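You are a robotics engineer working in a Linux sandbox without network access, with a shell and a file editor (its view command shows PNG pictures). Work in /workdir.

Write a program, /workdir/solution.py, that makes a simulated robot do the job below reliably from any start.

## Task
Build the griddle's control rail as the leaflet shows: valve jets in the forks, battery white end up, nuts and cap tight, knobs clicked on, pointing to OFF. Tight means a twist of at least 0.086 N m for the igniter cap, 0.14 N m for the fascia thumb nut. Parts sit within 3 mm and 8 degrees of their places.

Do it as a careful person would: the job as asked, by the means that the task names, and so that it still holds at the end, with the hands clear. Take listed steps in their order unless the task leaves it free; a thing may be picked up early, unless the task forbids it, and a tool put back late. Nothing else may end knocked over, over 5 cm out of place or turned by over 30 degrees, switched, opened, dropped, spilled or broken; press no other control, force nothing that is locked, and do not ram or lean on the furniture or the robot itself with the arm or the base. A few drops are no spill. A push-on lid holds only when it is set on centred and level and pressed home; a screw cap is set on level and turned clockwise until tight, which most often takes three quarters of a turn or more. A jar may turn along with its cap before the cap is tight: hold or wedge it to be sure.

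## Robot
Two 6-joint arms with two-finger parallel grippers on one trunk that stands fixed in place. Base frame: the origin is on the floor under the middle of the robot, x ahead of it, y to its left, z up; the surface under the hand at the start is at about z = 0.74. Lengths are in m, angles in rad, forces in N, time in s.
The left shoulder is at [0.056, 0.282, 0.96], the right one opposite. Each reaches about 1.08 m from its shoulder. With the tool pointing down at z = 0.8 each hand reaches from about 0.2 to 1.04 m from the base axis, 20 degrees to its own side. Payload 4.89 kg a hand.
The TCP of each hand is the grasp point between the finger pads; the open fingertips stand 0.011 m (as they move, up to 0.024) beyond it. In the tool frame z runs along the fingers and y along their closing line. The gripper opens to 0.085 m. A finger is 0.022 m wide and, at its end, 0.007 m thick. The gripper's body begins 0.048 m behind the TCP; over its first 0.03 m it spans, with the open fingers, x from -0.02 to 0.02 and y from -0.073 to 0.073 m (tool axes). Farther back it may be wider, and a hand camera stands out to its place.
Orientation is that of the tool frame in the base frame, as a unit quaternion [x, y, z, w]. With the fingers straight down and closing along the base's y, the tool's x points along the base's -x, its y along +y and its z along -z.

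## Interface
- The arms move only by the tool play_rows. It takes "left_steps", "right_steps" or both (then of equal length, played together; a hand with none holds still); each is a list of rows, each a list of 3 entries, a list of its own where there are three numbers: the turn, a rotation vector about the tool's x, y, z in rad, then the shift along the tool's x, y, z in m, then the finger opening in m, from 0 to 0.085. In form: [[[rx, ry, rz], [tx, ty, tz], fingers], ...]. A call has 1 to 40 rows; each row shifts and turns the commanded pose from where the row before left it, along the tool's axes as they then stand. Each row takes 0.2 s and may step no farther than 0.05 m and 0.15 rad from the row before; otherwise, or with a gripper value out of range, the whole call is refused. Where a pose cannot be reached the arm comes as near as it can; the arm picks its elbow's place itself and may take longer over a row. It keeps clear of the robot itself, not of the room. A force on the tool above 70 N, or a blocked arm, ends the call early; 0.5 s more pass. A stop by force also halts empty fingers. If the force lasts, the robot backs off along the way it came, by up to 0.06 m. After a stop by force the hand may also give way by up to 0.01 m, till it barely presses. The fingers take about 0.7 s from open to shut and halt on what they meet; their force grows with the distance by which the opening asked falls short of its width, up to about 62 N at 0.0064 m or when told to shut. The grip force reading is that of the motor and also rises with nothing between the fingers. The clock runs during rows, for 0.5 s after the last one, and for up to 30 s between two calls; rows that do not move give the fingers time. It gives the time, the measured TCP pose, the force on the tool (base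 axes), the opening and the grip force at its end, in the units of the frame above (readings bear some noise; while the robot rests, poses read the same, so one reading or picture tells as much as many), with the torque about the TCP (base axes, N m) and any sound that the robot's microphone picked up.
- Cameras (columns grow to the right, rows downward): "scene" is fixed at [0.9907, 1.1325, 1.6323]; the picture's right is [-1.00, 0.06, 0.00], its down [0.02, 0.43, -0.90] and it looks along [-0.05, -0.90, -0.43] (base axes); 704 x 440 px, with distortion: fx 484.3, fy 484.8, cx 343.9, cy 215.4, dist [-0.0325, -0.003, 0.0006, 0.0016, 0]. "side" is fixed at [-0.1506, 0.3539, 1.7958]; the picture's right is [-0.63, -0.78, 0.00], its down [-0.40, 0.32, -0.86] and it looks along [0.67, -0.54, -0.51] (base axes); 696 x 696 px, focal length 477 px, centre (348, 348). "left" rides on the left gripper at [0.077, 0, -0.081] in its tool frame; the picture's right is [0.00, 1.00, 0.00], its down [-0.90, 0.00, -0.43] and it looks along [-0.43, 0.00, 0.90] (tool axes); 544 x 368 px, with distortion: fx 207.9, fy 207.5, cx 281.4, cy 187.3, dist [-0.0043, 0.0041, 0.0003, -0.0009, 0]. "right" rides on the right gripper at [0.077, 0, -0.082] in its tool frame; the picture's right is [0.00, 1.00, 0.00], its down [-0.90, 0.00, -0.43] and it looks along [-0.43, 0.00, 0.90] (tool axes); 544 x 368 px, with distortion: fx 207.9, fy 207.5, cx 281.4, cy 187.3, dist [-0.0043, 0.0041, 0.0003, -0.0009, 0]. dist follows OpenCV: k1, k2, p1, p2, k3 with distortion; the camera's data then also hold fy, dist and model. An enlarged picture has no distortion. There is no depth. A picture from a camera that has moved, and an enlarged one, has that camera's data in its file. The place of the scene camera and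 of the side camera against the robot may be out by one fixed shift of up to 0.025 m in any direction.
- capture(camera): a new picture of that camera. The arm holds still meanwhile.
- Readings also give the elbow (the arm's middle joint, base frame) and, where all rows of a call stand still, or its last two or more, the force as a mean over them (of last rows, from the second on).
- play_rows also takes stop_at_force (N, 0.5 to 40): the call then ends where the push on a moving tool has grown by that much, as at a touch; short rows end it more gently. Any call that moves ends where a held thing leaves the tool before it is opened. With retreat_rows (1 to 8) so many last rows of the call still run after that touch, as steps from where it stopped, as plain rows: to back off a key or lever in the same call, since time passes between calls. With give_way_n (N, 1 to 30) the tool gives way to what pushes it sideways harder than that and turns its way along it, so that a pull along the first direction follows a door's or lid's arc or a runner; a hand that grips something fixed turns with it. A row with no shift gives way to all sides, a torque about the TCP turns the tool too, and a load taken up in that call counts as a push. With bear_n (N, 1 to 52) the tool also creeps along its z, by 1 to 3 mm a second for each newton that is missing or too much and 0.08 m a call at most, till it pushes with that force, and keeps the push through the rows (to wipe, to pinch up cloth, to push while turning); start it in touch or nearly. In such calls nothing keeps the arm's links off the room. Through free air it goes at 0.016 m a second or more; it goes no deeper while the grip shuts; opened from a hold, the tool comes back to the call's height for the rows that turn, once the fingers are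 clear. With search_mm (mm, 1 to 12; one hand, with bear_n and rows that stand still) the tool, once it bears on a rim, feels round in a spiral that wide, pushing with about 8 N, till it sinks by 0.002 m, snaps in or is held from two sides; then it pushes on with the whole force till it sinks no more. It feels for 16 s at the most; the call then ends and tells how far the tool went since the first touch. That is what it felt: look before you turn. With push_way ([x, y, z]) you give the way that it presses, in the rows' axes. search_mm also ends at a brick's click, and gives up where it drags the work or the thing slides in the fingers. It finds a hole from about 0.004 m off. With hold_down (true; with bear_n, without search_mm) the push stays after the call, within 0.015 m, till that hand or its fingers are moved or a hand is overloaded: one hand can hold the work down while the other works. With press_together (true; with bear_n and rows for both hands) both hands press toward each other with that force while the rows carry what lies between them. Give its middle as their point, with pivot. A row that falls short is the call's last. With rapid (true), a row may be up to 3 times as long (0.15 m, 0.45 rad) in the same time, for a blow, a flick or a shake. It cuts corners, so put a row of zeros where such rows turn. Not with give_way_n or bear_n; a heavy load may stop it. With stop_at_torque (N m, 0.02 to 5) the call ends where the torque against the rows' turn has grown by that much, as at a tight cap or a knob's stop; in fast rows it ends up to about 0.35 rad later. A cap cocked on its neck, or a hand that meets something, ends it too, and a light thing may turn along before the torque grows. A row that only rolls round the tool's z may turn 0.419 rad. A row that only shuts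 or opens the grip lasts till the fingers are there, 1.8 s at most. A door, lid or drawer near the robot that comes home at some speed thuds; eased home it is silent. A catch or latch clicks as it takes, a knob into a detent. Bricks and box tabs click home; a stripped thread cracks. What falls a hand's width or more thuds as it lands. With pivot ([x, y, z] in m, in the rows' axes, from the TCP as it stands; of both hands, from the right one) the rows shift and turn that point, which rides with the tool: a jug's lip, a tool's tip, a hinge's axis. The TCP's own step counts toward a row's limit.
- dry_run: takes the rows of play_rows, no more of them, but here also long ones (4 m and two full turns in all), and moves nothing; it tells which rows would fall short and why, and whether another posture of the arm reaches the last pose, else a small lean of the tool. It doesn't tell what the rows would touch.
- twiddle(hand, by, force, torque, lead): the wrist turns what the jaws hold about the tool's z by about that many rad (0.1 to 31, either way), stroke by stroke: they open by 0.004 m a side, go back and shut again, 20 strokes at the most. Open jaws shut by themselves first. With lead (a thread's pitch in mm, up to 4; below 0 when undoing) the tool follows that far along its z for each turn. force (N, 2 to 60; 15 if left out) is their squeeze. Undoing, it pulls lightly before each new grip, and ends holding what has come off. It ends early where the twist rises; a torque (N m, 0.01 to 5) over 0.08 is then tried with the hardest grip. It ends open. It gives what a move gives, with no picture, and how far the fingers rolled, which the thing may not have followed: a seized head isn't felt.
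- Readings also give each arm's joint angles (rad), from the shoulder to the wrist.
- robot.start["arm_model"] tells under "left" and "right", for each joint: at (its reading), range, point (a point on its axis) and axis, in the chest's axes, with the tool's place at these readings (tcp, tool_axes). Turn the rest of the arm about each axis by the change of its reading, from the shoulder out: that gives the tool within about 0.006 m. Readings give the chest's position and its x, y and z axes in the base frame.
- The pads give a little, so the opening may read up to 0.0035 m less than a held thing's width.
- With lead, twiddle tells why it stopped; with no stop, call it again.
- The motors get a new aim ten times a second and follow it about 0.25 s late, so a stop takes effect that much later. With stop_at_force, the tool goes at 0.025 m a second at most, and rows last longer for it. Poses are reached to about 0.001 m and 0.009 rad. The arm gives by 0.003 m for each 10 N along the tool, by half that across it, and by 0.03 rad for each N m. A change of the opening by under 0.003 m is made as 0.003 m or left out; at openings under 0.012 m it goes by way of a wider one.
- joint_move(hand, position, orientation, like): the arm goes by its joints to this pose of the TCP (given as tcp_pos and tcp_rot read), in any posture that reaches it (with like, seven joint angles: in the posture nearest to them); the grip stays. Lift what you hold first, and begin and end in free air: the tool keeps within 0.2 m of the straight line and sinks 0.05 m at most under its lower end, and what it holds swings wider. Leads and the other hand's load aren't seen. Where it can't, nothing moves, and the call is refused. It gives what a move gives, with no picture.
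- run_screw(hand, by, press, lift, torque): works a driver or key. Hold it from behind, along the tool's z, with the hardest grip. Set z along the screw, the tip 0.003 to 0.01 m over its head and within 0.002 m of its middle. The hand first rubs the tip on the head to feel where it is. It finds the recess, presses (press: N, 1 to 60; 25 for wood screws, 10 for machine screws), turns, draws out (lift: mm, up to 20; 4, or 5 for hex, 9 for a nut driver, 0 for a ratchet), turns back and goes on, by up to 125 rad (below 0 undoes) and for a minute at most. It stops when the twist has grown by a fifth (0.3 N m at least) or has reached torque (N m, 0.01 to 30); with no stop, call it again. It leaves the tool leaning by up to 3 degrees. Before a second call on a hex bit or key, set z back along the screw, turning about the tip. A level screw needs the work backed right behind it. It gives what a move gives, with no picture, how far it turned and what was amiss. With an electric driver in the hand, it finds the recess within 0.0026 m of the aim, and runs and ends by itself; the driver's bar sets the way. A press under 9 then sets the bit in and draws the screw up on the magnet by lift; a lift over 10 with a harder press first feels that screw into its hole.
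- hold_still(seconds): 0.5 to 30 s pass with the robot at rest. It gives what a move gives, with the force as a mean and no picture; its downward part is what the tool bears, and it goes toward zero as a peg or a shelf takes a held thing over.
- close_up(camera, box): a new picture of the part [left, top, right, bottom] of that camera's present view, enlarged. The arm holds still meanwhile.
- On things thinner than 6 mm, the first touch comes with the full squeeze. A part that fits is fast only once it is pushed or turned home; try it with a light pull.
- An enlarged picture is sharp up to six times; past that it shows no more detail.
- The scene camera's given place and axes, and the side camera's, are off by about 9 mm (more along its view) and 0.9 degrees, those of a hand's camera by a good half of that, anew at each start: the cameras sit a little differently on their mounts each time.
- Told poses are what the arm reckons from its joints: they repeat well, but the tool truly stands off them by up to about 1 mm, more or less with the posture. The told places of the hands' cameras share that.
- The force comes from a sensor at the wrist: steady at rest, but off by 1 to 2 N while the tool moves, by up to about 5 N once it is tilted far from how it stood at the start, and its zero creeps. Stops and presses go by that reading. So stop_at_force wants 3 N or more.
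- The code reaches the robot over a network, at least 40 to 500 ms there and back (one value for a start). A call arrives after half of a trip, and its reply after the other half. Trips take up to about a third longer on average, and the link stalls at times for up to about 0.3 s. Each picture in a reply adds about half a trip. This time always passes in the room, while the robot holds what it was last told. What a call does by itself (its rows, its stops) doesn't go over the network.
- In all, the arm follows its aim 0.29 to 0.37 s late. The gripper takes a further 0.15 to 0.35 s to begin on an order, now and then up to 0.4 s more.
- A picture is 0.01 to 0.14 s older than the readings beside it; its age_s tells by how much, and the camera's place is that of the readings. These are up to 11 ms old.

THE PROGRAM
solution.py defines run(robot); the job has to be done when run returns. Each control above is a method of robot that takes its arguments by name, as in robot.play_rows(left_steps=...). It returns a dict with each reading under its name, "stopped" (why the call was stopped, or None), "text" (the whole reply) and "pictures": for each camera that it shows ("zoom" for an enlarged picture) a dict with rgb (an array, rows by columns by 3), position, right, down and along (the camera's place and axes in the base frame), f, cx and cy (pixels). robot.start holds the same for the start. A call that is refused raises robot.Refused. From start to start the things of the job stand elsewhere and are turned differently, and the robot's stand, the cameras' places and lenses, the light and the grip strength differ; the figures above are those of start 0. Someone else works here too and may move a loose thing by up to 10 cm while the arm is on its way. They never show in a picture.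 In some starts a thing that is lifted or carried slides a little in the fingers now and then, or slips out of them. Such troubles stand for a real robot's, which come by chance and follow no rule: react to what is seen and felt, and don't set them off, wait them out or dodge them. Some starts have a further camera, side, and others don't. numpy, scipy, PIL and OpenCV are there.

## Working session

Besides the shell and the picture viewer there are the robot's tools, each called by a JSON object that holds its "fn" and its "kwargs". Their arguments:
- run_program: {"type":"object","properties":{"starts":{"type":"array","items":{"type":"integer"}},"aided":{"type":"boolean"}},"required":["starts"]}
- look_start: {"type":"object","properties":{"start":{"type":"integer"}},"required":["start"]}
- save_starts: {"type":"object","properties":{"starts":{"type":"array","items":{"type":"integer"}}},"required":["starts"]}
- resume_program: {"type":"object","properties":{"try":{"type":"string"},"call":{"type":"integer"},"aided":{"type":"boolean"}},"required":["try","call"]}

Start 0 reads:
time: 0.0
left_tcp_pos: [0.6543, 0.2699, 1.1021]
left_tcp_rot: [0.0, 1.0, 0.0, 0.0]
left_ft_force: [0.0, 0.0, 0.0]
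left_moment: [0.0, 0.0, 0.0]
left_opening: 0.0851
left_finger_force: 0.0
left_joint angles: [0.026, 0.255, 0.0, 1.386, 1.641, 1.571, 0.026]
left_elbow: [0.167, 0.4101, 1.3708]
right_tcp_pos: [0.6496, -0.3174, 1.1002]
right_tcp_rot: [0.001, 1.0, 0.0, 0.0]
right_ft_force: [0.0, 0.0, 0.0]
right_moment: [0.0, 0.0, 0.0]
right_opening: 0.0851
right_finger_force: 0.0
right_joint angles: [-0.054, 0.22, 0.0, 1.433, 1.653, 1.571, -0.052]
right_elbow: [0.153, -0.4181, 1.375]
chest position: [0.0001, 0.0002, 0.9601]
chest axes: [[1.0, -0.0002, 0.0], [0.0002, 1.0, 0.0], [0.0, 0.0, 1.0]]
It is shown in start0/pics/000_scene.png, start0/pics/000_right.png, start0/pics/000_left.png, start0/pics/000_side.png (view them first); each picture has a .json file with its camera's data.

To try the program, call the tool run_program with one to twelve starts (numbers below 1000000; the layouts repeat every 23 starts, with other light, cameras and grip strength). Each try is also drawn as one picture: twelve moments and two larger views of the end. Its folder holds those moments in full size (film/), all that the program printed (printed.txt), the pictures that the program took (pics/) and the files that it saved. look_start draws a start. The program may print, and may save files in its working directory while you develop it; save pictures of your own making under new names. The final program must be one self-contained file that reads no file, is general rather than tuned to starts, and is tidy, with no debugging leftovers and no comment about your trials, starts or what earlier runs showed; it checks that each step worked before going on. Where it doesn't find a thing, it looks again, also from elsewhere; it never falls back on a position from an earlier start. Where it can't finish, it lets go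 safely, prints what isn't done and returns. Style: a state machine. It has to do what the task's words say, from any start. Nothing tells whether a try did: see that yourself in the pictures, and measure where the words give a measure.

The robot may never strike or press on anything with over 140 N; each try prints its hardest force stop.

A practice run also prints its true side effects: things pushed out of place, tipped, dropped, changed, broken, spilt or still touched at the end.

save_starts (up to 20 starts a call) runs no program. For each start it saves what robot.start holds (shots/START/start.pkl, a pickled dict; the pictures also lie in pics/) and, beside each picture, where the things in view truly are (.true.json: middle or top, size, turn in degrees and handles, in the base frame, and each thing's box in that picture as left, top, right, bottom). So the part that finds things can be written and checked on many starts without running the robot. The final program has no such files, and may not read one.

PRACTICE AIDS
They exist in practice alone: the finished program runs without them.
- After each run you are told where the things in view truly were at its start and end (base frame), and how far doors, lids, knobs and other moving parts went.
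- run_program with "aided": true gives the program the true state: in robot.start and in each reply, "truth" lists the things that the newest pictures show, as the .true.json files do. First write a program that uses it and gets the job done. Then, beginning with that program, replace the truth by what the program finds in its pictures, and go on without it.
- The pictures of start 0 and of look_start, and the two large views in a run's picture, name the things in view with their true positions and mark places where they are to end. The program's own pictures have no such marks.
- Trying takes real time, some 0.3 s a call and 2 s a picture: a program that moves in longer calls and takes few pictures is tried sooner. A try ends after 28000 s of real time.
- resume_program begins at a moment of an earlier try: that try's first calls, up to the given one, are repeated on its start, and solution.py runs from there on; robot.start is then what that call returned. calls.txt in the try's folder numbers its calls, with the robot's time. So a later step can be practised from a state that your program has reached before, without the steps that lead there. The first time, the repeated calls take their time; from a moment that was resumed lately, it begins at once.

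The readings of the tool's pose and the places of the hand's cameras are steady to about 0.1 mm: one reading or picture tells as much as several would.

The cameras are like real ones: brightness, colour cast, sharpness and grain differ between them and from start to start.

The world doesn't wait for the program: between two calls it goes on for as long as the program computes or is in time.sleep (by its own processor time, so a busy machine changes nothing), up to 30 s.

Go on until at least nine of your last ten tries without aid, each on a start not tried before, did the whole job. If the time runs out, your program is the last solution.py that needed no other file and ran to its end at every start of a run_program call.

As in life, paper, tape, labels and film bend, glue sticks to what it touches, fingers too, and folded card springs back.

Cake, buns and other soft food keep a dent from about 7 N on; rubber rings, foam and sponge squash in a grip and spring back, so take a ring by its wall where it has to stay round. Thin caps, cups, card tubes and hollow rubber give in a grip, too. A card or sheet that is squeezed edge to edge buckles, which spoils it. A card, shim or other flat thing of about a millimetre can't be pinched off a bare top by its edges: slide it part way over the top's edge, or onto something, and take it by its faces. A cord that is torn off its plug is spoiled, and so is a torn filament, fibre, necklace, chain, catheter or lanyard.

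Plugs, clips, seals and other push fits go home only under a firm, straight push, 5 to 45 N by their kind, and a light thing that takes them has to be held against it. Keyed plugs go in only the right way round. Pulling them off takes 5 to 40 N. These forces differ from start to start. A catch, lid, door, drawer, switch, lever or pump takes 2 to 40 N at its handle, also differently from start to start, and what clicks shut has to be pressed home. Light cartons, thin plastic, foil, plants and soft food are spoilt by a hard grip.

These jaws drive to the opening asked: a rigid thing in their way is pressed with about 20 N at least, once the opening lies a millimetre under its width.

```bash
cd /workdir; ls -laR . | head -60; cat start0/pics/*.json | head -150; nproc; free -g; python3 -c "import cv2, scipy, numpy; print(cv2.__version__, scipy.__version__, numpy.__version__)"; python3 --version
```

```text
.:
total 16
drwxr-xr-x  4 agent agent 4096 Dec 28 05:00 .
drwxr-xr-x 22 root  root  4096 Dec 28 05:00 ..
drwxr-xr-x  2 agent agent 4096 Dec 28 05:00 pics
drwxr-xr-x  3 agent agent 4096 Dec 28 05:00 start0

./pics:
total 8
drwxr-xr-x 2 agent agent 4096 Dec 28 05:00 .
drwxr-xr-x 4 agent agent 4096 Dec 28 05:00 ..

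./start0:
total 12
drwxr-xr-x 3 agent agent 4096 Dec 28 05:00 .
drwxr-xr-x 4 agent agent 4096 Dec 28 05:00 ..
drwxr-xr-x 2 agent agent 4096 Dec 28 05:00 pics

./start0/pics:
total 2024
drwxr-xr-x 2 agent agent   4096 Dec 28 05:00 .
drwxr-xr-x 3 agent agent   4096 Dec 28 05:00 ..
-rw-r--r-- 1 agent agent    270 Jan  1  1970 000_left.json
-rw-r--r-- 1 agent agent 325989 Jan  1  1970 000_left.png
-rw-r--r-- 1 agent agent    275 Jan  1  1970 000_right.json
-rw-r--r-- 1 agent agent 307873 Jan  1  1970 000_right.png
-rw-r--r-- 1 agent agent    276 Jan  1  1970 000_scene.json
-rw-r--r-- 1 agent agent 587200 Jan  1  1970 000_scene.png
-rw-r--r-- 1 agent agent    200 Jan  1  1970 000_side.json
-rw-r--r-- 1 agent agent 817830 Jan  1  1970 000_side.png
{"position": [0.5765, 0.27, 1.1836], "right": [0.0021, 1.0, 0.0], "down": [0.9029, -0.0019, 0.4297], "along": [0.4297, -0.0008, -0.9029], "f": 207.9, "cx": 281.4, "cy": 187.3, "fy": 207.5, "dist": [-0.0043, 0.0041, 0.0003, -0.0009, 0], "model": "radial", "age_s": 0.017}{"position": [0.572, -0.3178, 1.1814], "right": [0.0039, 1.0, 0.0004], "down": [0.9034, -0.0037, 0.4288], "along": [0.4288, -0.0014, -0.9034], "f": 207.9, "cx": 281.4, "cy": 187.3, "fy": 207.5, "dist": [-0.0043, 0.0041, 0.0003, -0.0009, 0], "model": "radial", "age_s": 0.026}{"position": [0.9907, 1.1325, 1.6323], "right": [-0.9984, 0.0561, 0.0], "down": [0.0241, 0.4288, -0.9031], "along": [-0.0507, -0.9016, -0.4295], "f": 484.3, "cx": 343.9, "cy": 215.4, "fy": 484.8, "dist": [-0.0325, -0.003, 0.0006, 0.0016, 0], "model": "radial", "age_s": 0.076}{"position": [-0.1506, 0.3539, 1.7958], "right": [-0.6281, -0.7781, 0.0], "down": [-0.3981, 0.3214, -0.8592], "along": [0.6686, -0.5397, -0.5117], "f": 476.6, "cx": 348.0, "cy": 348.0, "age_s": 0.107}2
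               total        used        free      shared  buff/cache   available
Mem:               3           0           3           0           0           3
Swap:              0           0           0
4.12.0 1.16.1 2.3.5
Python 3.13.15
```

View /workdir/start0/pics/000_scene.png

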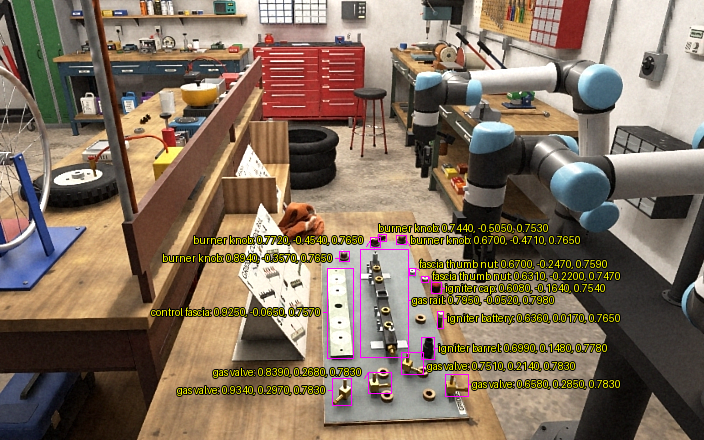

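View /workdir/start0/pics/000_right.png

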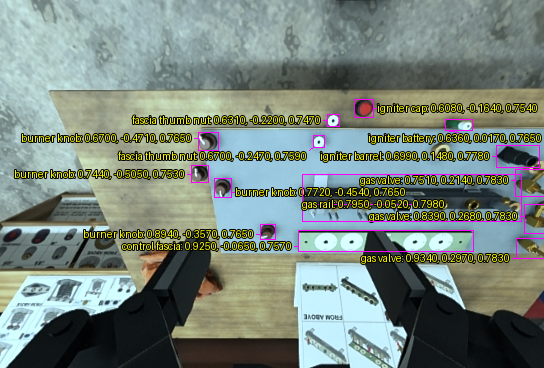

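View /workdir/start0/pics/000_left.png

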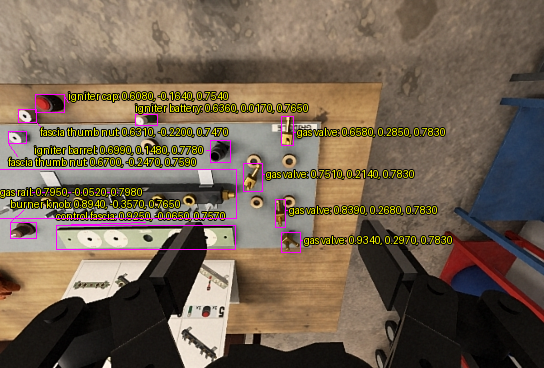

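View /workdir/start0/pics/000_side.png

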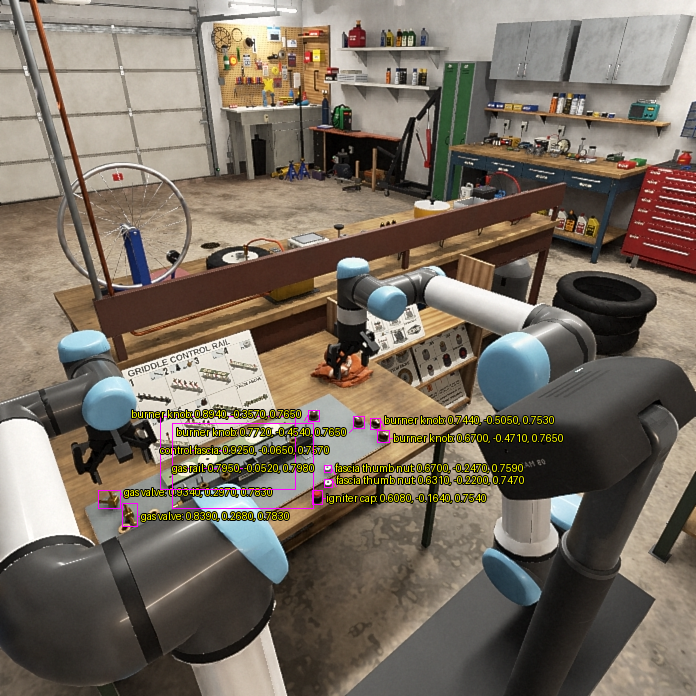

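{"fn": "save_starts", "kwargs": {"starts": [0,1,2,3,4,5,6,7,8,9,10,11,12,13,14,15,16,17,18,19]}}

```text
shots/0: start.pkl, pics/000_scene.true.json, pics/000_right.true.json, pics/000_left.true.json, pics/000_side.true.json
shots/1: start.pkl, pics/000_scene.true.json, pics/000_right.true.json, pics/000_left.true.json, pics/000_side.true.json
shots/2: start.pkl, pics/000_scene.true.json, pics/000_right.true.json, pics/000_left.true.json, pics/000_side.true.json
shots/3: start.pkl, pics/000_scene.true.json, pics/000_right.true.json, pics/000_left.true.json, pics/000_side.true.json
shots/4: start.pkl, pics/000_scene.true.json, pics/000_right.true.json, pics/000_left.true.json, pics/000_side.true.json
shots/5: start.pkl, pics/000_scene.true.json, pics/000_right.true.json, pics/000_left.true.json, pics/000_side.true.json
shots/6: start.pkl, pics/000_scene.true.json, pics/000_right.true.json, pics/000_left.true.json, pics/000_side.true.json
shots/7: start.pkl, pics/000_scene.true.json, pics/000_right.true.json, pics/000_left.true.json, pics/000_side.true.json
shots/8: start.pkl, pics/000_scene.true.json, pics/000_right.true.json, pics/000_left.true.json, pics/000_side.true.json
shots/9: start.pkl, pics/000_scene.true.json, pics/000_right.true.json, pics/000_left.true.json, pics/000_side.true.json
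shots/10: start.pkl, pics/000_scene.true.json, pics/000_right.true.json, pics/000_left.true.json, pics/000_side.true.json
shots/11: start.pkl, pics/000_scene.true.json, pics/000_right.true.json, pics/000_left.true.json, pics/000_side.true.json
shots/12: start.pkl, pics/000_scene.true.json, pics/000_right.true.json, pics/000_left.true.json, pics/000_side.true.json
shots/13: start.pkl, pics/000_scene.true.json, pics/000_right.true.json, pics/000_left.true.json, pics/000_side.true.json
shots/14: start.pkl, pics/000_scene.true.json, pics/000_right.true.json, pics/000_left.true.json, pics/000_side.true.json
shots/15: start.pkl, pics/000_scene.true.json, pics/000_right.true.json, pics/000_left.true.json, pics/000_side.true.json
shots/16: start.pkl, pics/000_scene.true.json, pics/000_right.true.json, pics/000_left.true.json, pics/000_side.true.json
shots/17: start.pkl, pics/000_scene.true.json, pics/000_right.true.json, pics/000_left.true.json, pics/000_side.true.json
shots/18: start.pkl, pics/000_scene.true.json, pics/000_right.true.json, pics/000_left.true.json, pics/000_side.true.json
shots/19: start.pkl, pics/000_scene.true.json, pics/000_right.true.json, pics/000_left.true.json, pics/000_side.true.json
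```

```bash
cd /workdir; ls -R shots | head -40; cat shots/0/pics/*scene.true.json; python3 -c "
import pickle
d=pickle.load(open('shots/0/start.pkl','rb'))
for k,v in d.items():
    if k!='pictures': print(k,':',v)
print({k:{a:(b if a!='rgb' else b.shape) for a,b in v.items()} for k,v in d['pictures'].items()})
"
```

```text
shots:
0
1
10
11
12
13
14
15
16
17
18
19
2
3
4
5
6
7
8
9

shots/0:
pics
start.pkl

shots/0/pics:
000_left.json
000_left.png
000_left.true.json
000_right.json
000_right.png
000_right.true.json
000_scene.json
000_scene.png
000_scene.true.json
000_side.json
000_side.png
000_side.true.json

{"time_s": 0.0, "things": [{"name": "gas valve", "centre": [0.934, 0.297, 0.783], "size": [0.022, 0.052, 0.062], "yaw": -42.0, "tilt": 0, "foot_top_z": [0.752, 0.813], "box": [332, 378, 351, 405]}, {"name": "gas valve", "centre": [0.751, 0.214, 0.783], "size": [0.022, 0.052, 0.062], "yaw": 58.0, "tilt": 0, "foot_top_z": [0.752, 0.813], "box": [401, 352, 423, 374]}, {"name": "gas valve", "centre": [0.658, 0.285, 0.783], "size": [0.022, 0.052, 0.062], "yaw": 84.0, "tilt": 0, "foot_top_z": [0.752, 0.813], "box": [445, 374, 468, 396]}, {"name": "gas valve", "centre": [0.839, 0.268, 0.783], "size": [0.022, 0.052, 0.062], "yaw": 95.0, "tilt": 0, "foot_top_z": [0.752, 0.813], "box": [368, 372, 391, 393]}, {"name": "igniter barrel", "centre": [0.699, 0.148, 0.778], "size": [0.027, 0.027, 0.053], "yaw": -30.0, "tilt": 0, "foot_top_z": [0.752, 0.805], "box": [421, 337, 434, 359]}, {"name": "igniter battery", "centre": [0.636, 0.017, 0.765], "size": [0.014, 0.014, 0.05], "yaw": -115.0, "tilt": 0, "foot_top_z": [0.74, 0.791], "box": [437, 311, 443, 328]}, {"name": "control fascia", "centre": [0.925, -0.065, 0.757], "size": [0.43, 0.058, 0.011], "yaw": -90.0, "tilt": 0, "foot_top_z":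 [0.752, 0.763], "box": [327, 268, 353, 358]}, {"name": "burner knob", "centre": [0.744, -0.505, 0.753], "size": [0.036, 0.037, 0.026], "yaw": 88.0, "tilt": 0, "foot_top_z": [0.74, 0.766], "box": [378, 234, 386, 241]}, {"name": "burner knob", "centre": [0.67, -0.471, 0.765], "size": [0.036, 0.037, 0.026], "yaw": 120.0, "tilt": 0, "foot_top_z": [0.752, 0.778], "box": [396, 235, 406, 244]}, {"name": "burner knob", "centre": [0.894, -0.357, 0.765], "size": [0.036, 0.037, 0.026], "yaw": -160.0, "tilt": 0, "foot_top_z": [0.752, 0.778], "box": [339, 251, 349, 261]}, {"name": "burner knob", "centre": [0.772, -0.454, 0.765], "size": [0.036, 0.037, 0.026], "yaw": -91.0, "tilt": 0, "foot_top_z": [0.752, 0.778], "box": [370, 237, 380, 247]}, {"name": "igniter cap", "centre": [0.608, -0.164, 0.754], "size": [0.029, 0.029, 0.028], "yaw": -98.0, "tilt": 0, "foot_top_z": [0.74, 0.768], "box": [431, 282, 441, 293]}, {"name": "fascia thumb nut", "centre": [0.631, -0.22, 0.747], "size": [0.022, 0.022, 0.014], "yaw": 64.0, "tilt": 0, "foot_top_z": [0.74, 0.754], "box": [421, 276, 428, 282]}, {"name": "fascia thumb nut", "centre": [0.67, -0.247, 0.759], "size": [0.022, 0.022, 0.014], "yaw": -84.0, "tilt": 0, "foot_top_z": [0.752, 0.766], "box": [409, 268, 415, 275]}, {"name": "gas rail", "centre": [0.795, -0.052, 0.798], "size": [0.446, 0.1, 0.092], "yaw": -90.0, "tilt": 0, "foot_top_z": [0.752, 0.844], "box": [360, 249, 408, 357]}]}stopped : None
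text : time: 0.0
left_tcp_pos: [0.6543, 0.2699, 1.1021]
left_tcp_rot: [0.0, 1.0, 0.0, 0.0]
left_ft_force: [0.0, 0.0, 0.0]
left_moment: [0.0, 0.0, 0.0]
left_opening: 0.0851
left_finger_force: 0.0
left_joint angles: [0.026, 0.255, 0.0, 1.386, 1.641, 1.571, 0.026]
left_elbow: [0.167, 0.4101, 1.3708]
right_tcp_pos: [0.6496, -0.3174, 1.1002]
right_tcp_rot: [0.001, 1.0, 0.0, 0.0]
right_ft_force: [0.0, 0.0, 0.0]
right_moment: [0.0, 0.0, 0.0]
right_opening: 0.0851
right_finger_force: 0.0
right_joint angles: [-0.054, 0.22, 0.0, 1.433, 1.653, 1.571, -0.052]
right_elbow: [0.153, -0.4181, 1.375]
chest position: [0.0001, 0.0002, 0.9601]
chest axes: [[1.0, -0.0002, 0.0], [0.0002, 1.0, 0.0], [0.0, 0.0, 1.0]]
time : 0.0
left_tcp_pos : [0.6543, 0.2699, 1.1021]
left_tcp_rot : [0.0, 1.0, 0.0, 0.0]
left_ft_force : [0.0, 0.0, 0.0]
left_moment : [0.0, 0.0, 0.0]
left_opening : 0.0851
left_finger_force : 0.0
left_joint angles : [0.026, 0.255, 0.0, 1.386, 1.641, 1.571, 0.026]
left_elbow : [0.167, 0.4101, 1.3708]
right_tcp_pos : [0.6496, -0.3174, 1.1002]
right_tcp_rot : [0.001, 1.0, 0.0, 0.0]
right_ft_force : [0.0, 0.0, 0.0]
right_moment : [0.0, 0.0, 0.0]
right_opening : 0.0851
right_finger_force : 0.0
right_joint angles : [-0.054, 0.22, 0.0, 1.433, 1.653, 1.571, -0.052]
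right_elbow : [0.153, -0.4181, 1.375]
chest position : [0.0001, 0.0002, 0.9601]
chest axes : [[1.0, -0.0002, 0.0], [0.0002, 1.0, 0.0], [0.0, 0.0, 1.0]]
arm_model : {'left': {'at': [0.02688, 0.25412, 0.0, 1.38614, 1.64061, 1.57062, 0.02618], 'range': [[-2.96706, 2.96706], [-1.65806, 1.95477], [0.0, 0.0], [0.03491, 2.86234], [-1.15192, 4.76475], [-2.96706, 2.96706], [-3.05433, 3.05433]], 'point': [[0.06, 0.42, 0.0], [0.0563, 0.282, 0.0], [0.0563, 0.282, 0.0], [0.1666, 0.4101, 0.4114], [0.5575, 0.3997, 0.3842], [0.5541, 0.2727, 0.3842], [0.6541, 0.27, 0.2842]], 'axis': [[0.0, 0.0, -1.0], [0.0268, 0.9996, 0.0], [0.0, 0.0, 0.0], [0.0268, 0.9996, 0.0], [-0.0268, -0.9996, 0.0], [0.9996, -0.0268, 0.0004], [-0.0004, 0.0002, 1.0]], 'slides': [False, False, False, False, False, False, False], 'tcp': [0.6542, 0.27, 0.1422], 'tool_axes': [[-1.0, 0.0006, -0.0004], [0.0006, 1.0, -0.0002], [0.0004, -0.0002, -1.0]]}, 'right': {'at': [-0.05376, 0.22026, 0.0, 1.43344, 1.65318, 1.57062, -0.05184], 'range': [[-2.96706, 2.96706], [-1.65806, 1.95477], [0.0, 0.0], [0.03491, 2.86234], [-1.15192, 4.76475], [-2.96706, 2.96706], [-3.05433, 3.05433]], 'point': [[0.06, -0.42, 0.0], [0.0674, -0.2822, 0.0], [0.0674, -0.2822, 0.0], [0.1531, -0.418, 0.4147], [0.5432, -0.439, 0.3823], [0.55, -0.3122, 0.3823], [0.6498, -0.3175, 0.2822]], 'axis': [[0.0, 0.0, 1.0], [0.0537, 0.9986, 0.0], [0.0, 0.0, 0.0], [0.0537, 0.9986, 0.0], [-0.0537, -0.9986, 0.0], [-0.9986, 0.0537, 0.0006], [-0.0006, 0.0002, -1.0]], 'slides': [False, False, False, False, False, False, False], 'tcp': [0.6497, -0.3175, 0.1402], 'tool_axes': [[-1.0, 0.002, 0.0006], [0.002, 1.0, 0.0002], [-0.0006, 0.0002, -1.0]]}}
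{'scene': {'position': array([0.9907, 1.1325, 1.6323]), 'right': array([-0.9984,  0.0561,  0.    ]), 'down': array([ 0.0241,  0.4288, -0.9031]), 'along': array([-0.0507, -0.9016, -0.4295]), 'f': 484.3, 'cx': 343.9, 'cy': 215.4, 'fy': 484.8, 'dist': array([-0.0325, -0.003 ,  0.0006,  0.0016,  0.    ]), 'model': 'radial', 'age_s': 0.076, 'rgb': (440, 704, 3)}, 'right': {'position': array([ 0.572 , -0.3178,  1.1814]), 'right': array([3.9e-03, 1.0e+00, 4.0e-04]), 'down': array([ 0.9034, -0.0037,  0.4288]), 'along': array([ 0.4288, -0.0014, -0.9034]), 'f': 207.9, 'cx': 281.4, 'cy': 187.3, 'fy': 207.5, 'dist': array([-0.0043,  0.0041,  0.0003, -0.0009,  0.    ]), 'model': 'radial', 'age_s': 0.026, 'rgb': (368, 544, 3)}, 'left': {'position': array([0.5765, 0.27  , 1.1836]), 'right': array([0.0021, 1.    , 0.    ]), 'down': array([ 0.9029, -0.0019,  0.4297]), 'along': array([ 4.297e-01, -8.000e-04, -9.029e-01]), 'f': 207.9, 'cx': 281.4, 'cy': 187.3, 'fy': 207.5, 'dist': array([-0.0043,  0.0041,  0.0003, -0.0009,  0.    ]), 'model': 'radial', 'age_s': 0.017, 'rgb': (368, 544, 3)}, 'side': {'position': array([-0.1506,  0.3539,  1.7958]), 'right': array([-0.6281, -0.7781,  0.    ]), 'down': array([-0.3981,  0.3214, -0.8592]), 'along': array([ 0.6686, -0.5397, -0.5117]), 'f': 476.6, 'cx': 348.0, 'cy': 348.0, 'age_s': 0.107, 'rgb': (696, 696, 3)}}
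```

```bash
cd /workdir; python3 -c "
import json,glob
for s in range(20):
    print('--- start',s)
    T={}
    for f in glob.glob(f'shots/{s}/pics/*.true.json'):
        for t in json.load(open(f))['things']:
            T[(t['name'],tuple(t['centre']))]=t
    for k in sorted(T):
        t=T[k]; print('  ',t['name'],t['centre'],t['size'],t['yaw'],t['tilt'],t['foot_top_z'], {a:b for a,b in t.items() if a not in('name','centre','size','yaw','tilt','foot_top_z','box')} or '')
" > /tmp/all.txt; head -100 /tmp/all.txt; grep rail /tmp/all.txt;  grep "control fascia" /tmp/all.txt
python3 -c "
import cv2,numpy as np
for a in range(2):
    ims=[]
    for s in range(a*6,a*6+6):
        ims.append(np.hstack([cv2.imread(f'shots/{s}/pics/000_right.png'),cv2.imread(f'shots/{s}/pics/000_left.png')]))
    cv2.imwrite(f'/tmp/m{a}.png',np.hstack([np.vstack(ims[:3]),np.vstack(ims[3:])]))
"
```

```text
--- start 0
   burner knob [0.67, -0.471, 0.765] [0.036, 0.037, 0.026] 120.0 0 [0.752, 0.778] 
   burner knob [0.744, -0.505, 0.753] [0.036, 0.037, 0.026] 88.0 0 [0.74, 0.766] 
   burner knob [0.772, -0.454, 0.765] [0.036, 0.037, 0.026] -91.0 0 [0.752, 0.778] 
   burner knob [0.894, -0.357, 0.765] [0.036, 0.037, 0.026] -160.0 0 [0.752, 0.778] 
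   control fascia [0.925, -0.065, 0.757] [0.43, 0.058, 0.011] -90.0 0 [0.752, 0.763] 
   fascia thumb nut [0.631, -0.22, 0.747] [0.022, 0.022, 0.014] 64.0 0 [0.74, 0.754] 
   fascia thumb nut [0.67, -0.247, 0.759] [0.022, 0.022, 0.014] -84.0 0 [0.752, 0.766] 
   gas rail [0.795, -0.052, 0.798] [0.446, 0.1, 0.092] -90.0 0 [0.752, 0.844] 
   gas valve [0.658, 0.285, 0.783] [0.022, 0.052, 0.062] 84.0 0 [0.752, 0.813] 
   gas valve [0.751, 0.214, 0.783] [0.022, 0.052, 0.062] 58.0 0 [0.752, 0.813] 
   gas valve [0.839, 0.268, 0.783] [0.022, 0.052, 0.062] 95.0 0 [0.752, 0.813] 
   gas valve [0.934, 0.297, 0.783] [0.022, 0.052, 0.062] -42.0 0 [0.752, 0.813] 
   igniter barrel [0.699, 0.148, 0.778] [0.027, 0.027, 0.053] -30.0 0 [0.752, 0.805] 
   igniter battery [0.636, 0.017, 0.765] [0.014, 0.014, 0.05] -115.0 0 [0.74, 0.791] 
   igniter cap [0.608, -0.164, 0.754] [0.029, 0.029, 0.028] -98.0 0 [0.74, 0.768] 
--- start 1
   burner knob [0.669, -0.297, 0.753] [0.036, 0.037, 0.026] -26.0 0 [0.74, 0.766] 
   burner knob [0.781, -0.301, 0.765] [0.036, 0.037, 0.026] 13.0 0 [0.752, 0.778] 
   burner knob [0.84, -0.405, 0.765] [0.036, 0.037, 0.026] -80.0 0 [0.752, 0.778] 
   burner knob [0.934, -0.371, 0.765] [0.036, 0.037, 0.026] 159.0 0 [0.752, 0.778] 
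   control fascia [0.975, -0.015, 0.757] [0.43, 0.058, 0.011] -90.0 0 [0.752, 0.763] 
   fascia thumb nut [0.657, -0.028, 0.747] [0.022, 0.022, 0.014] 150.0 0 [0.74, 0.754] 
   fascia thumb nut [0.74, -0.2, 0.759] [0.022, 0.022, 0.014] -90.0 0 [0.752, 0.766] 
   gas rail [0.845, -0.002, 0.798] [0.446, 0.1, 0.092] -90.0 0 [0.752, 0.844] 
   gas valve [0.713, 0.313, 0.783] [0.022, 0.052, 0.062] 74.0 0 [0.752, 0.813] 
   gas valve [0.731, 0.172, 0.783] [0.022, 0.052, 0.062] 88.0 0 [0.752, 0.813] 
   gas valve [0.915, 0.395, 0.783] [0.022, 0.052, 0.062] -11.0 0 [0.752, 0.813] 
   gas valve [0.97, 0.321, 0.783] [0.022, 0.052, 0.062] -27.0 0 [0.752, 0.813] 
   igniter barrel [0.804, 0.339, 0.778] [0.027, 0.027, 0.053] -104.0 0 [0.752, 0.805] 
   igniter battery [0.657, -0.087, 0.765] [0.014, 0.014, 0.05] 153.0 0 [0.74, 0.791] 
   igniter cap [0.709, -0.062, 0.766] [0.029, 0.029, 0.028] -108.0 0 [0.752, 0.78] 
--- start 2
   burner knob [0.662, -0.521, 0.765] [0.036, 0.037, 0.026] -147.0 0 [0.752, 0.778] 
   burner knob [0.703, -0.331, 0.765] [0.036, 0.037, 0.026] -41.0 0 [0.752, 0.778] 
   burner knob [0.876, -0.508, 0.765] [0.036, 0.037, 0.026] -52.0 0 [0.752, 0.778] 
   burner knob [0.919, -0.447, 0.765] [0.036, 0.037, 0.026] 166.0 0 [0.752, 0.778] 
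   control fascia [0.925, -0.115, 0.757] [0.43, 0.058, 0.011] -90.0 0 [0.752, 0.763] 
   fascia thumb nut [0.626, -0.086, 0.747] [0.022, 0.022, 0.014] 157.0 0 [0.74, 0.754] 
   fascia thumb nut [0.664, -0.011, 0.759] [0.022, 0.022, 0.014] 77.0 0 [0.752, 0.766] 
   gas valve [0.693, 0.104, 0.783] [0.022, 0.052, 0.062] -55.0 0 [0.752, 0.813] 
   gas valve [0.711, 0.277, 0.783] [0.022, 0.052, 0.062] -176.0 0 [0.752, 0.813] 
   gas valve [0.774, 0.275, 0.783] [0.022, 0.052, 0.062] 21.0 0 [0.752, 0.813] 
   gas valve [0.894, 0.22, 0.783] [0.022, 0.052, 0.062] 30.0 0 [0.752, 0.813] 
   igniter barrel [0.712, -0.026, 0.778] [0.027, 0.027, 0.053] 55.0 0 [0.752, 0.805] 
   igniter battery [0.708, -0.1, 0.777] [0.014, 0.014, 0.05] 168.0 0 [0.752, 0.802] 
   igniter cap [0.606, -0.162, 0.754] [0.029, 0.029, 0.028] 72.0 0 [0.74, 0.768] 
--- start 3
   burner knob [0.606, -0.292, 0.753] [0.036, 0.037, 0.026] -108.0 0 [0.74, 0.766] 
   burner knob [0.755, -0.292, 0.765] [0.036, 0.037, 0.026] 135.0 0 [0.752, 0.778] 
   burner knob [0.774, -0.468, 0.753] [0.036, 0.037, 0.026] 156.0 0 [0.74, 0.766] 
   burner knob [0.869, -0.33, 0.765] [0.036, 0.037, 0.026] 99.0 0 [0.752, 0.778] 
   control fascia [0.925, -0.015, 0.757] [0.43, 0.058, 0.011] -90.0 0 [0.752, 0.763] 
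   fascia thumb nut [0.636, 0.018, 0.75] [0.022, 0.022, 0.014] -92.0 53 [0.736, 0.764] 
   fascia thumb nut [0.657, -0.195, 0.759] [0.022, 0.022, 0.014] 117.0 0 [0.752, 0.766] 
   gas rail [0.795, -0.002, 0.798] [0.446, 0.1, 0.092] -90.0 0 [0.752, 0.844] 
   gas valve [0.658, 0.382, 0.783] [0.022, 0.052, 0.062] 136.0 0 [0.752, 0.813] 
   gas valve [0.663, 0.076, 0.783] [0.022, 0.052, 0.062] 102.0 0 [0.752, 0.813] 
   gas valve [0.813, 0.291, 0.767] [0.022, 0.052, 0.062] 68.0 78 [0.75, 0.784] 
   gas valve [0.927, 0.276, 0.783] [0.022, 0.052, 0.062] 121.0 0 [0.752, 0.813] 
   igniter barrel [0.655, 0.305, 0.778] [0.027, 0.027, 0.053] -13.0 0 [0.752, 0.805] 
   igniter battery [0.617, -0.027, 0.765] [0.014, 0.014, 0.05] -152.0 0 [0.74, 0.791] 
   igniter cap [0.599, -0.113, 0.754] [0.029, 0.029, 0.028] 24.0 180 [0.74, 0.768] 
--- start 4
   burner knob [0.626, -0.457, 0.753] [0.036, 0.037, 0.026] -29.0 0 [0.74, 0.766] 
   burner knob [0.731, -0.557, 0.753] [0.036, 0.037, 0.026] -93.0 0 [0.74, 0.766] 
   burner knob [0.879, -0.45, 0.765] [0.036, 0.037, 0.026] 141.0 0 [0.752, 0.778] 
   burner knob [0.924, -0.38, 0.765] [0.036, 0.037, 0.026] 175.0 0 [0.752, 0.778] 
   control fascia [0.961, -0.076, 0.752] [0.43, 0.058, 0.011] 92.0 12 [0.74, 0.764] 
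   fascia thumb nut [0.624, -0.233, 0.747] [0.022, 0.022, 0.014] 177.0 0 [0.74, 0.754] 
   fascia thumb nut [0.69, -0.3, 0.759] [0.022, 0.022, 0.014] -90.0 0 [0.752, 0.766] 
   gas valve [0.67, 0.132, 0.783] [0.022, 0.052, 0.062] 60.0 0 [0.752, 0.813] 
   gas valve [0.763, 0.304, 0.783] [0.022, 0.052, 0.062] -21.0 0 [0.752, 0.813] 
   gas valve [0.823, 0.279, 0.783] [0.022, 0.052, 0.062] -121.0 0 [0.752, 0.813] 
   gas valve [0.912, 0.191, 0.783] [0.022, 0.052, 0.062] 61.0 0 [0.752, 0.813] 
   igniter barrel [0.735, 0.208, 0.778] [0.027, 0.027, 0.053] 127.0 0 [0.752, 0.805] 
   igniter battery [0.61, -0.146, 0.765] [0.014, 0.014, 0.05] 130.0 0 [0.74, 0.791] 
   igniter cap [0.617, -0.276, 0.754] [0.029, 0.029, 0.028] 151.0 0 [0.74, 0.768] 
--- start 5
   burner knob [0.617, -0.25, 0.753] [0.036, 0.037, 0.026] 176.0 0 [0.74, 0.766] 
   burner knob [0.72, -0.396, 0.76] [0.036, 0.037, 0.026] -35.0 29 [0.736, 0.784] 
   burner knob [0.753, -0.298, 0.765] [0.036, 0.037, 0.026] -106.0 0 [0.752, 0.778] 
   burner knob [0.839, -0.337, 0.765] [0.036, 0.037, 0.026] 47.0 0 [0.752, 0.778] 
   control fascia [0.902, 0.073, 0.757] [0.43, 0.058, 0.011] 92.0 0 [0.752, 0.763] 
   fascia thumb nut [0.626, 0.006, 0.751] [0.022, 0.022, 0.014] 92.0 90 [0.739, 0.763] 
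   fascia thumb nut [0.69, -0.15, 0.759] [0.022, 0.022, 0.014] -90.0 0 [0.752, 0.766] 
   gas rail [0.795, 0.048, 0.798] [0.446, 0.1, 0.092] -90.0 0 [0.752, 0.844] 
   gas valve [0.696, 0.154, 0.783] [0.022, 0.052, 0.062] 75.0 0 [0.752, 0.813] 
   gas valve [0.787, 0.327, 0.783] [0.022, 0.052, 0.062] -76.0 0 [0.752, 0.813] 
   gas valve [0.799, 0.423, 0.783] [0.022, 0.052, 0.062] 154.0 0 [0.752, 0.813] 
   gas valve [0.867, 0.33, 0.783] [0.022, 0.052, 0.062] -144.0 0 [0.752, 0.813] 
   igniter barrel [0.68, 0.243, 0.778] [0.027, 0.027, 0.053] 150.0 0 [0.752, 0.805] 
   igniter battery [0.635, -0.082, 0.765] [0.014, 0.014, 0.05] -55.0 0 [0.74, 0.791] 
   igniter cap [0.679, -0.089, 0.766] [0.029, 0.029, 0.028] -41.0 0 [0.752, 0.78] 
--- start 6
   burner knob [0.723, -0.388, 0.765] [0.036, 0.037, 0.026] -2.0 0 [0.752, 0.778] 
   burner knob [0.835, -0.391, 0.765] [0.036, 0.037, 0.026] 92.0 0 [0.752, 0.778] 
   burner knob [0.844, -0.529, 0.765] [0.036, 0.037, 0.026] 13.0 0 [0.752, 0.778] 
   burner knob [0.937, -0.407, 0.765] [0.036, 0.037, 0.026] 131.0 0 [0.752, 0.778] 
   control fascia [0.96, -0.139, 0.752] [0.43, 0.058, 0.011] 90.0 12 [0.74, 0.763] 
   gas rail [0.795, -0.052, 0.798] [0.446, 0.1, 0.092] -90.0 0 [0.752, 0.844] 
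   gas rail [0.845, -0.002, 0.798] [0.446, 0.1, 0.092] -90.0 0 [0.752, 0.844] 
   gas rail [0.795, -0.002, 0.798] [0.446, 0.1, 0.092] -90.0 0 [0.752, 0.844] 
   gas rail [0.795, 0.048, 0.798] [0.446, 0.1, 0.092] -90.0 0 [0.752, 0.844] 
   gas rail [0.795, -0.102, 0.798] [0.446, 0.1, 0.092] -90.0 0 [0.752, 0.844] 
   gas rail [0.795, -0.152, 0.798] [0.446, 0.1, 0.092] -90.0 0 [0.752, 0.844] 
   gas rail [0.795, -0.152, 0.798] [0.446, 0.1, 0.092] -90.0 0 [0.752, 0.844] 
   gas rail [0.795, 0.048, 0.798] [0.446, 0.1, 0.092] -90.0 0 [0.752, 0.844] 
   gas rail [0.795, 0.048, 0.798] [0.446, 0.1, 0.092] -90.0 0 [0.752, 0.844] 
   gas rail [0.795, -0.052, 0.798] [0.446, 0.1, 0.092] -90.0 0 [0.752, 0.844] 
   gas rail [0.795, -0.102, 0.798] [0.446, 0.1, 0.092] -90.0 0 [0.752, 0.844] 
   gas rail [0.845, -0.102, 0.798] [0.446, 0.1, 0.092] -90.0 0 [0.752, 0.844] 
   gas rail [0.845, -0.152, 0.798] [0.446, 0.1, 0.092] -90.0 0 [0.752, 0.844] 
   control fascia [0.925, -0.065, 0.757] [0.43, 0.058, 0.011] -90.0 0 [0.752, 0.763] 
   control fascia [0.975, -0.015, 0.757] [0.43, 0.058, 0.011] -90.0 0 [0.752, 0.763] 
   control fascia [0.925, -0.115, 0.757] [0.43, 0.058, 0.011] -90.0 0 [0.752, 0.763] 
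   control fascia [0.925, -0.015, 0.757] [0.43, 0.058, 0.011] -90.0 0 [0.752, 0.763] 
   control fascia [0.961, -0.076, 0.752] [0.43, 0.058, 0.011] 92.0 12 [0.74, 0.764] 
   control fascia [0.902, 0.073, 0.757] [0.43, 0.058, 0.011] 92.0 0 [0.752, 0.763] 
   control fascia [0.96, -0.139, 0.752] [0.43, 0.058, 0.011] 90.0 12 [0.74, 0.763] 
   control fascia [0.925, -0.115, 0.757] [0.43, 0.058, 0.011] -90.0 0 [0.752, 0.763] 
   control fascia [0.925, -0.165, 0.757] [0.43, 0.058, 0.011] -90.0 0 [0.752, 0.763] 
   control fascia [0.975, -0.115, 0.757] [0.43, 0.058, 0.011] -90.0 0 [0.752, 0.763] 
   control fascia [0.925, -0.165, 0.757] [0.43, 0.058, 0.011] -90.0 0 [0.752, 0.763] 
   control fascia [0.947, -0.022, 0.757] [0.43, 0.058, 0.011] 95.0 0 [0.752, 0.763] 
   control fascia [0.925, 0.035, 0.757] [0.43, 0.058, 0.011] -90.0 0 [0.752, 0.763] 
   control fascia [0.992, 0.031, 0.757] [0.43, 0.058, 0.011] 93.0 0 [0.752, 0.763] 
   control fascia [0.929, 0.013, 0.757] [0.43, 0.058, 0.011] 84.0 0 [0.752, 0.763] 
   control fascia [0.975, -0.065, 0.757] [0.43, 0.058, 0.011] -90.0 0 [0.752, 0.763] 
   control fascia [0.923, -0.187, 0.757] [0.43, 0.058, 0.011] -98.0 0 [0.752, 0.763] 
   control fascia [0.925, -0.115, 0.757] [0.43, 0.058, 0.011] -90.0 0 [0.752, 0.763] 
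   control fascia [0.975, -0.115, 0.757] [0.43, 0.058, 0.011] -90.0 0 [0.752, 0.763] 
   control fascia [1.011, -0.244, 0.752] [0.43, 0.058, 0.011] -90.0 12 [0.74, 0.763] 
```

View /tmp/m0.png

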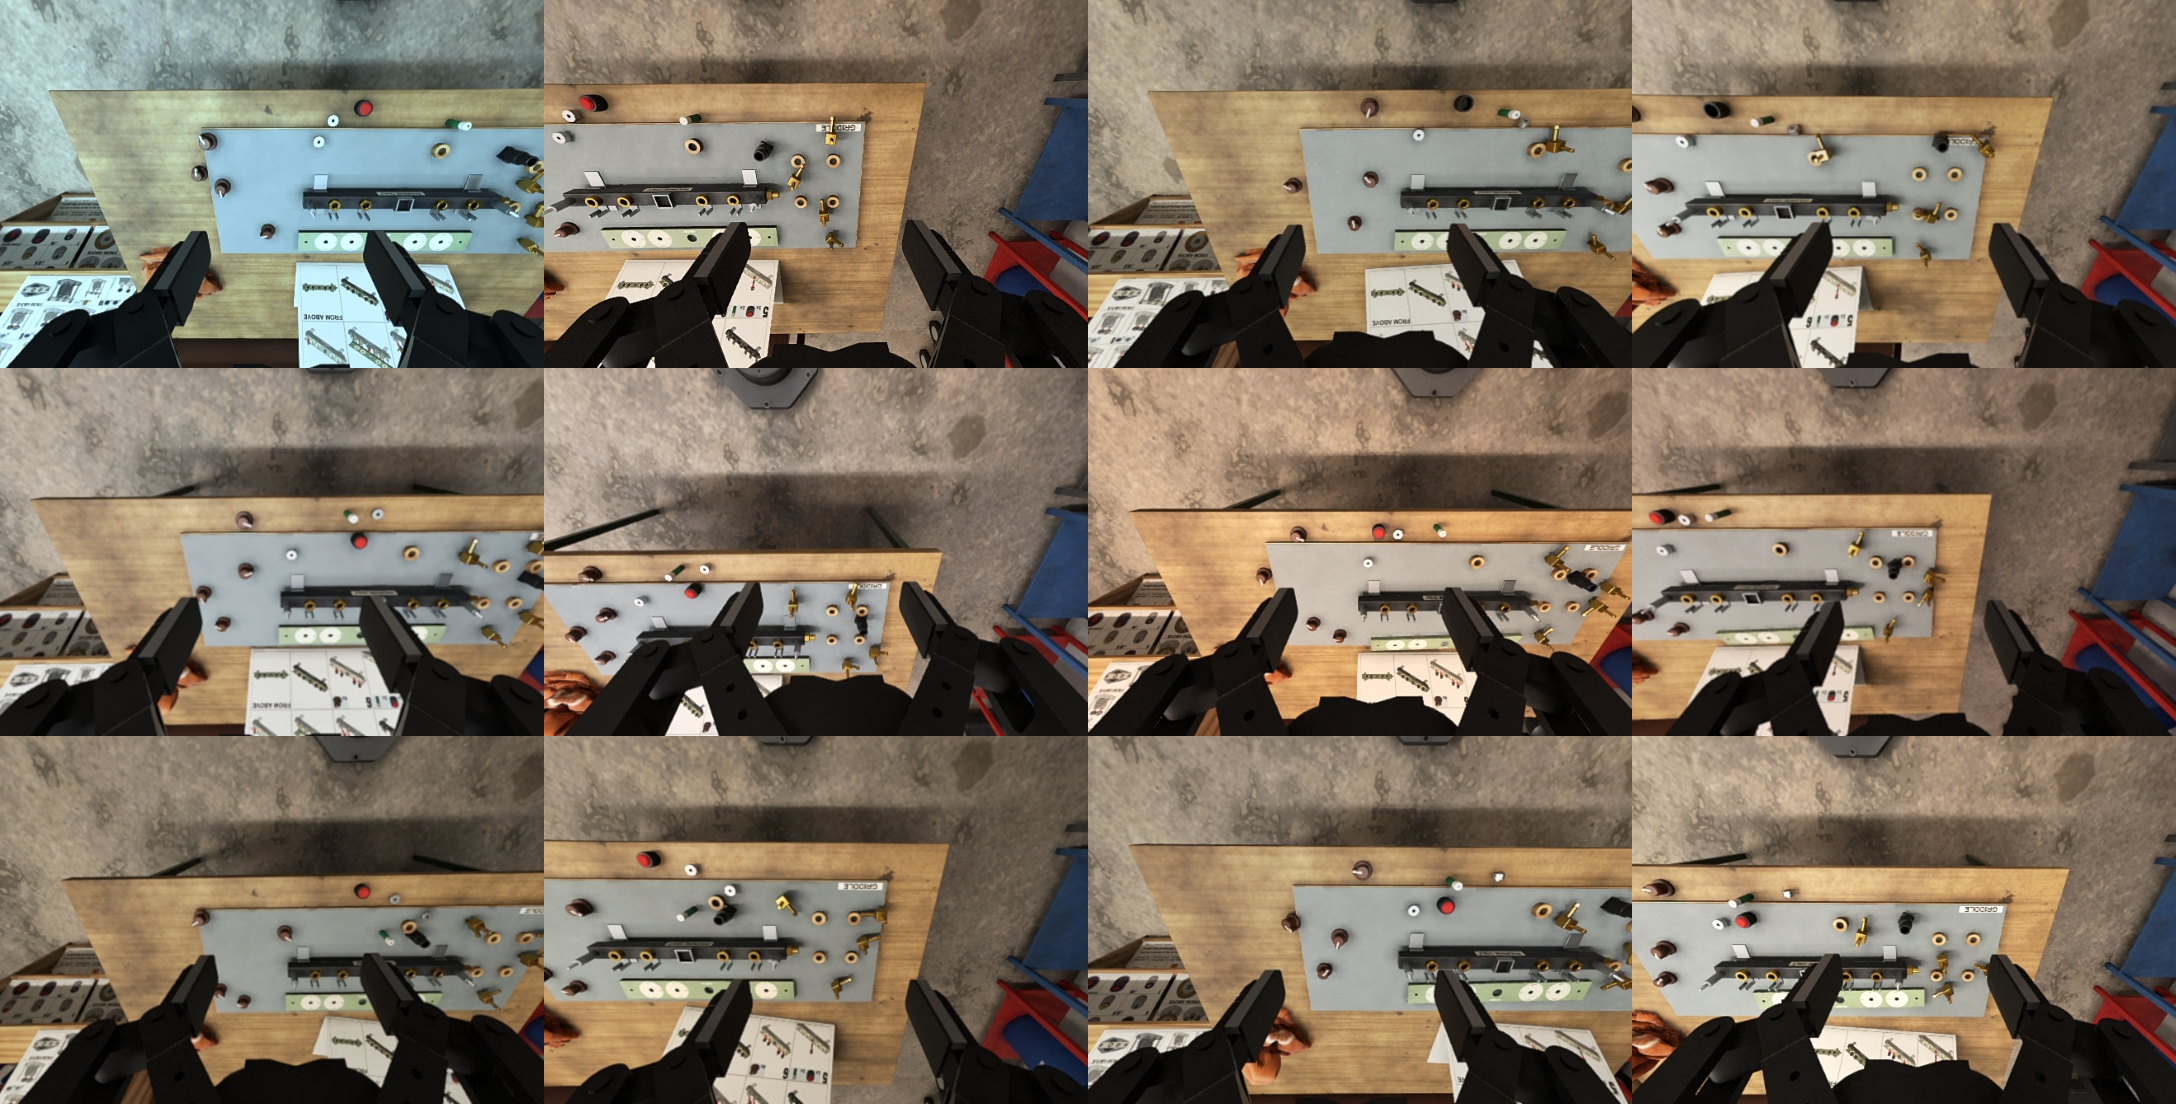

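{"fn": "save_starts", "kwargs": {"starts": [20,21,22,23,24,25,26,27,28,29]}}

```text
shots/20: start.pkl, pics/000_scene.true.json, pics/000_right.true.json, pics/000_left.true.json, pics/000_side.true.json
shots/21: start.pkl, pics/000_scene.true.json, pics/000_right.true.json, pics/000_left.true.json, pics/000_side.true.json
shots/22: start.pkl, pics/000_scene.true.json, pics/000_right.true.json, pics/000_left.true.json, pics/000_side.true.json
shots/23: start.pkl, pics/000_scene.true.json, pics/000_right.true.json, pics/000_left.true.json, pics/000_side.true.json
shots/24: start.pkl, pics/000_scene.true.json, pics/000_right.true.json, pics/000_left.true.json, pics/000_side.true.json
shots/25: start.pkl, pics/000_scene.true.json, pics/000_right.true.json, pics/000_left.true.json, pics/000_side.true.json
shots/26: start.pkl, pics/000_scene.true.json, pics/000_right.true.json, pics/000_left.true.json, pics/000_side.true.json
shots/27: start.pkl, pics/000_scene.true.json, pics/000_right.true.json, pics/000_left.true.json, pics/000_side.true.json
shots/28: start.pkl, pics/000_scene.true.json, pics/000_right.true.json, pics/000_left.true.json, pics/000_side.true.json
shots/29: start.pkl, pics/000_scene.true.json, pics/000_right.true.json, pics/000_left.true.json, pics/000_side.true.json
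```

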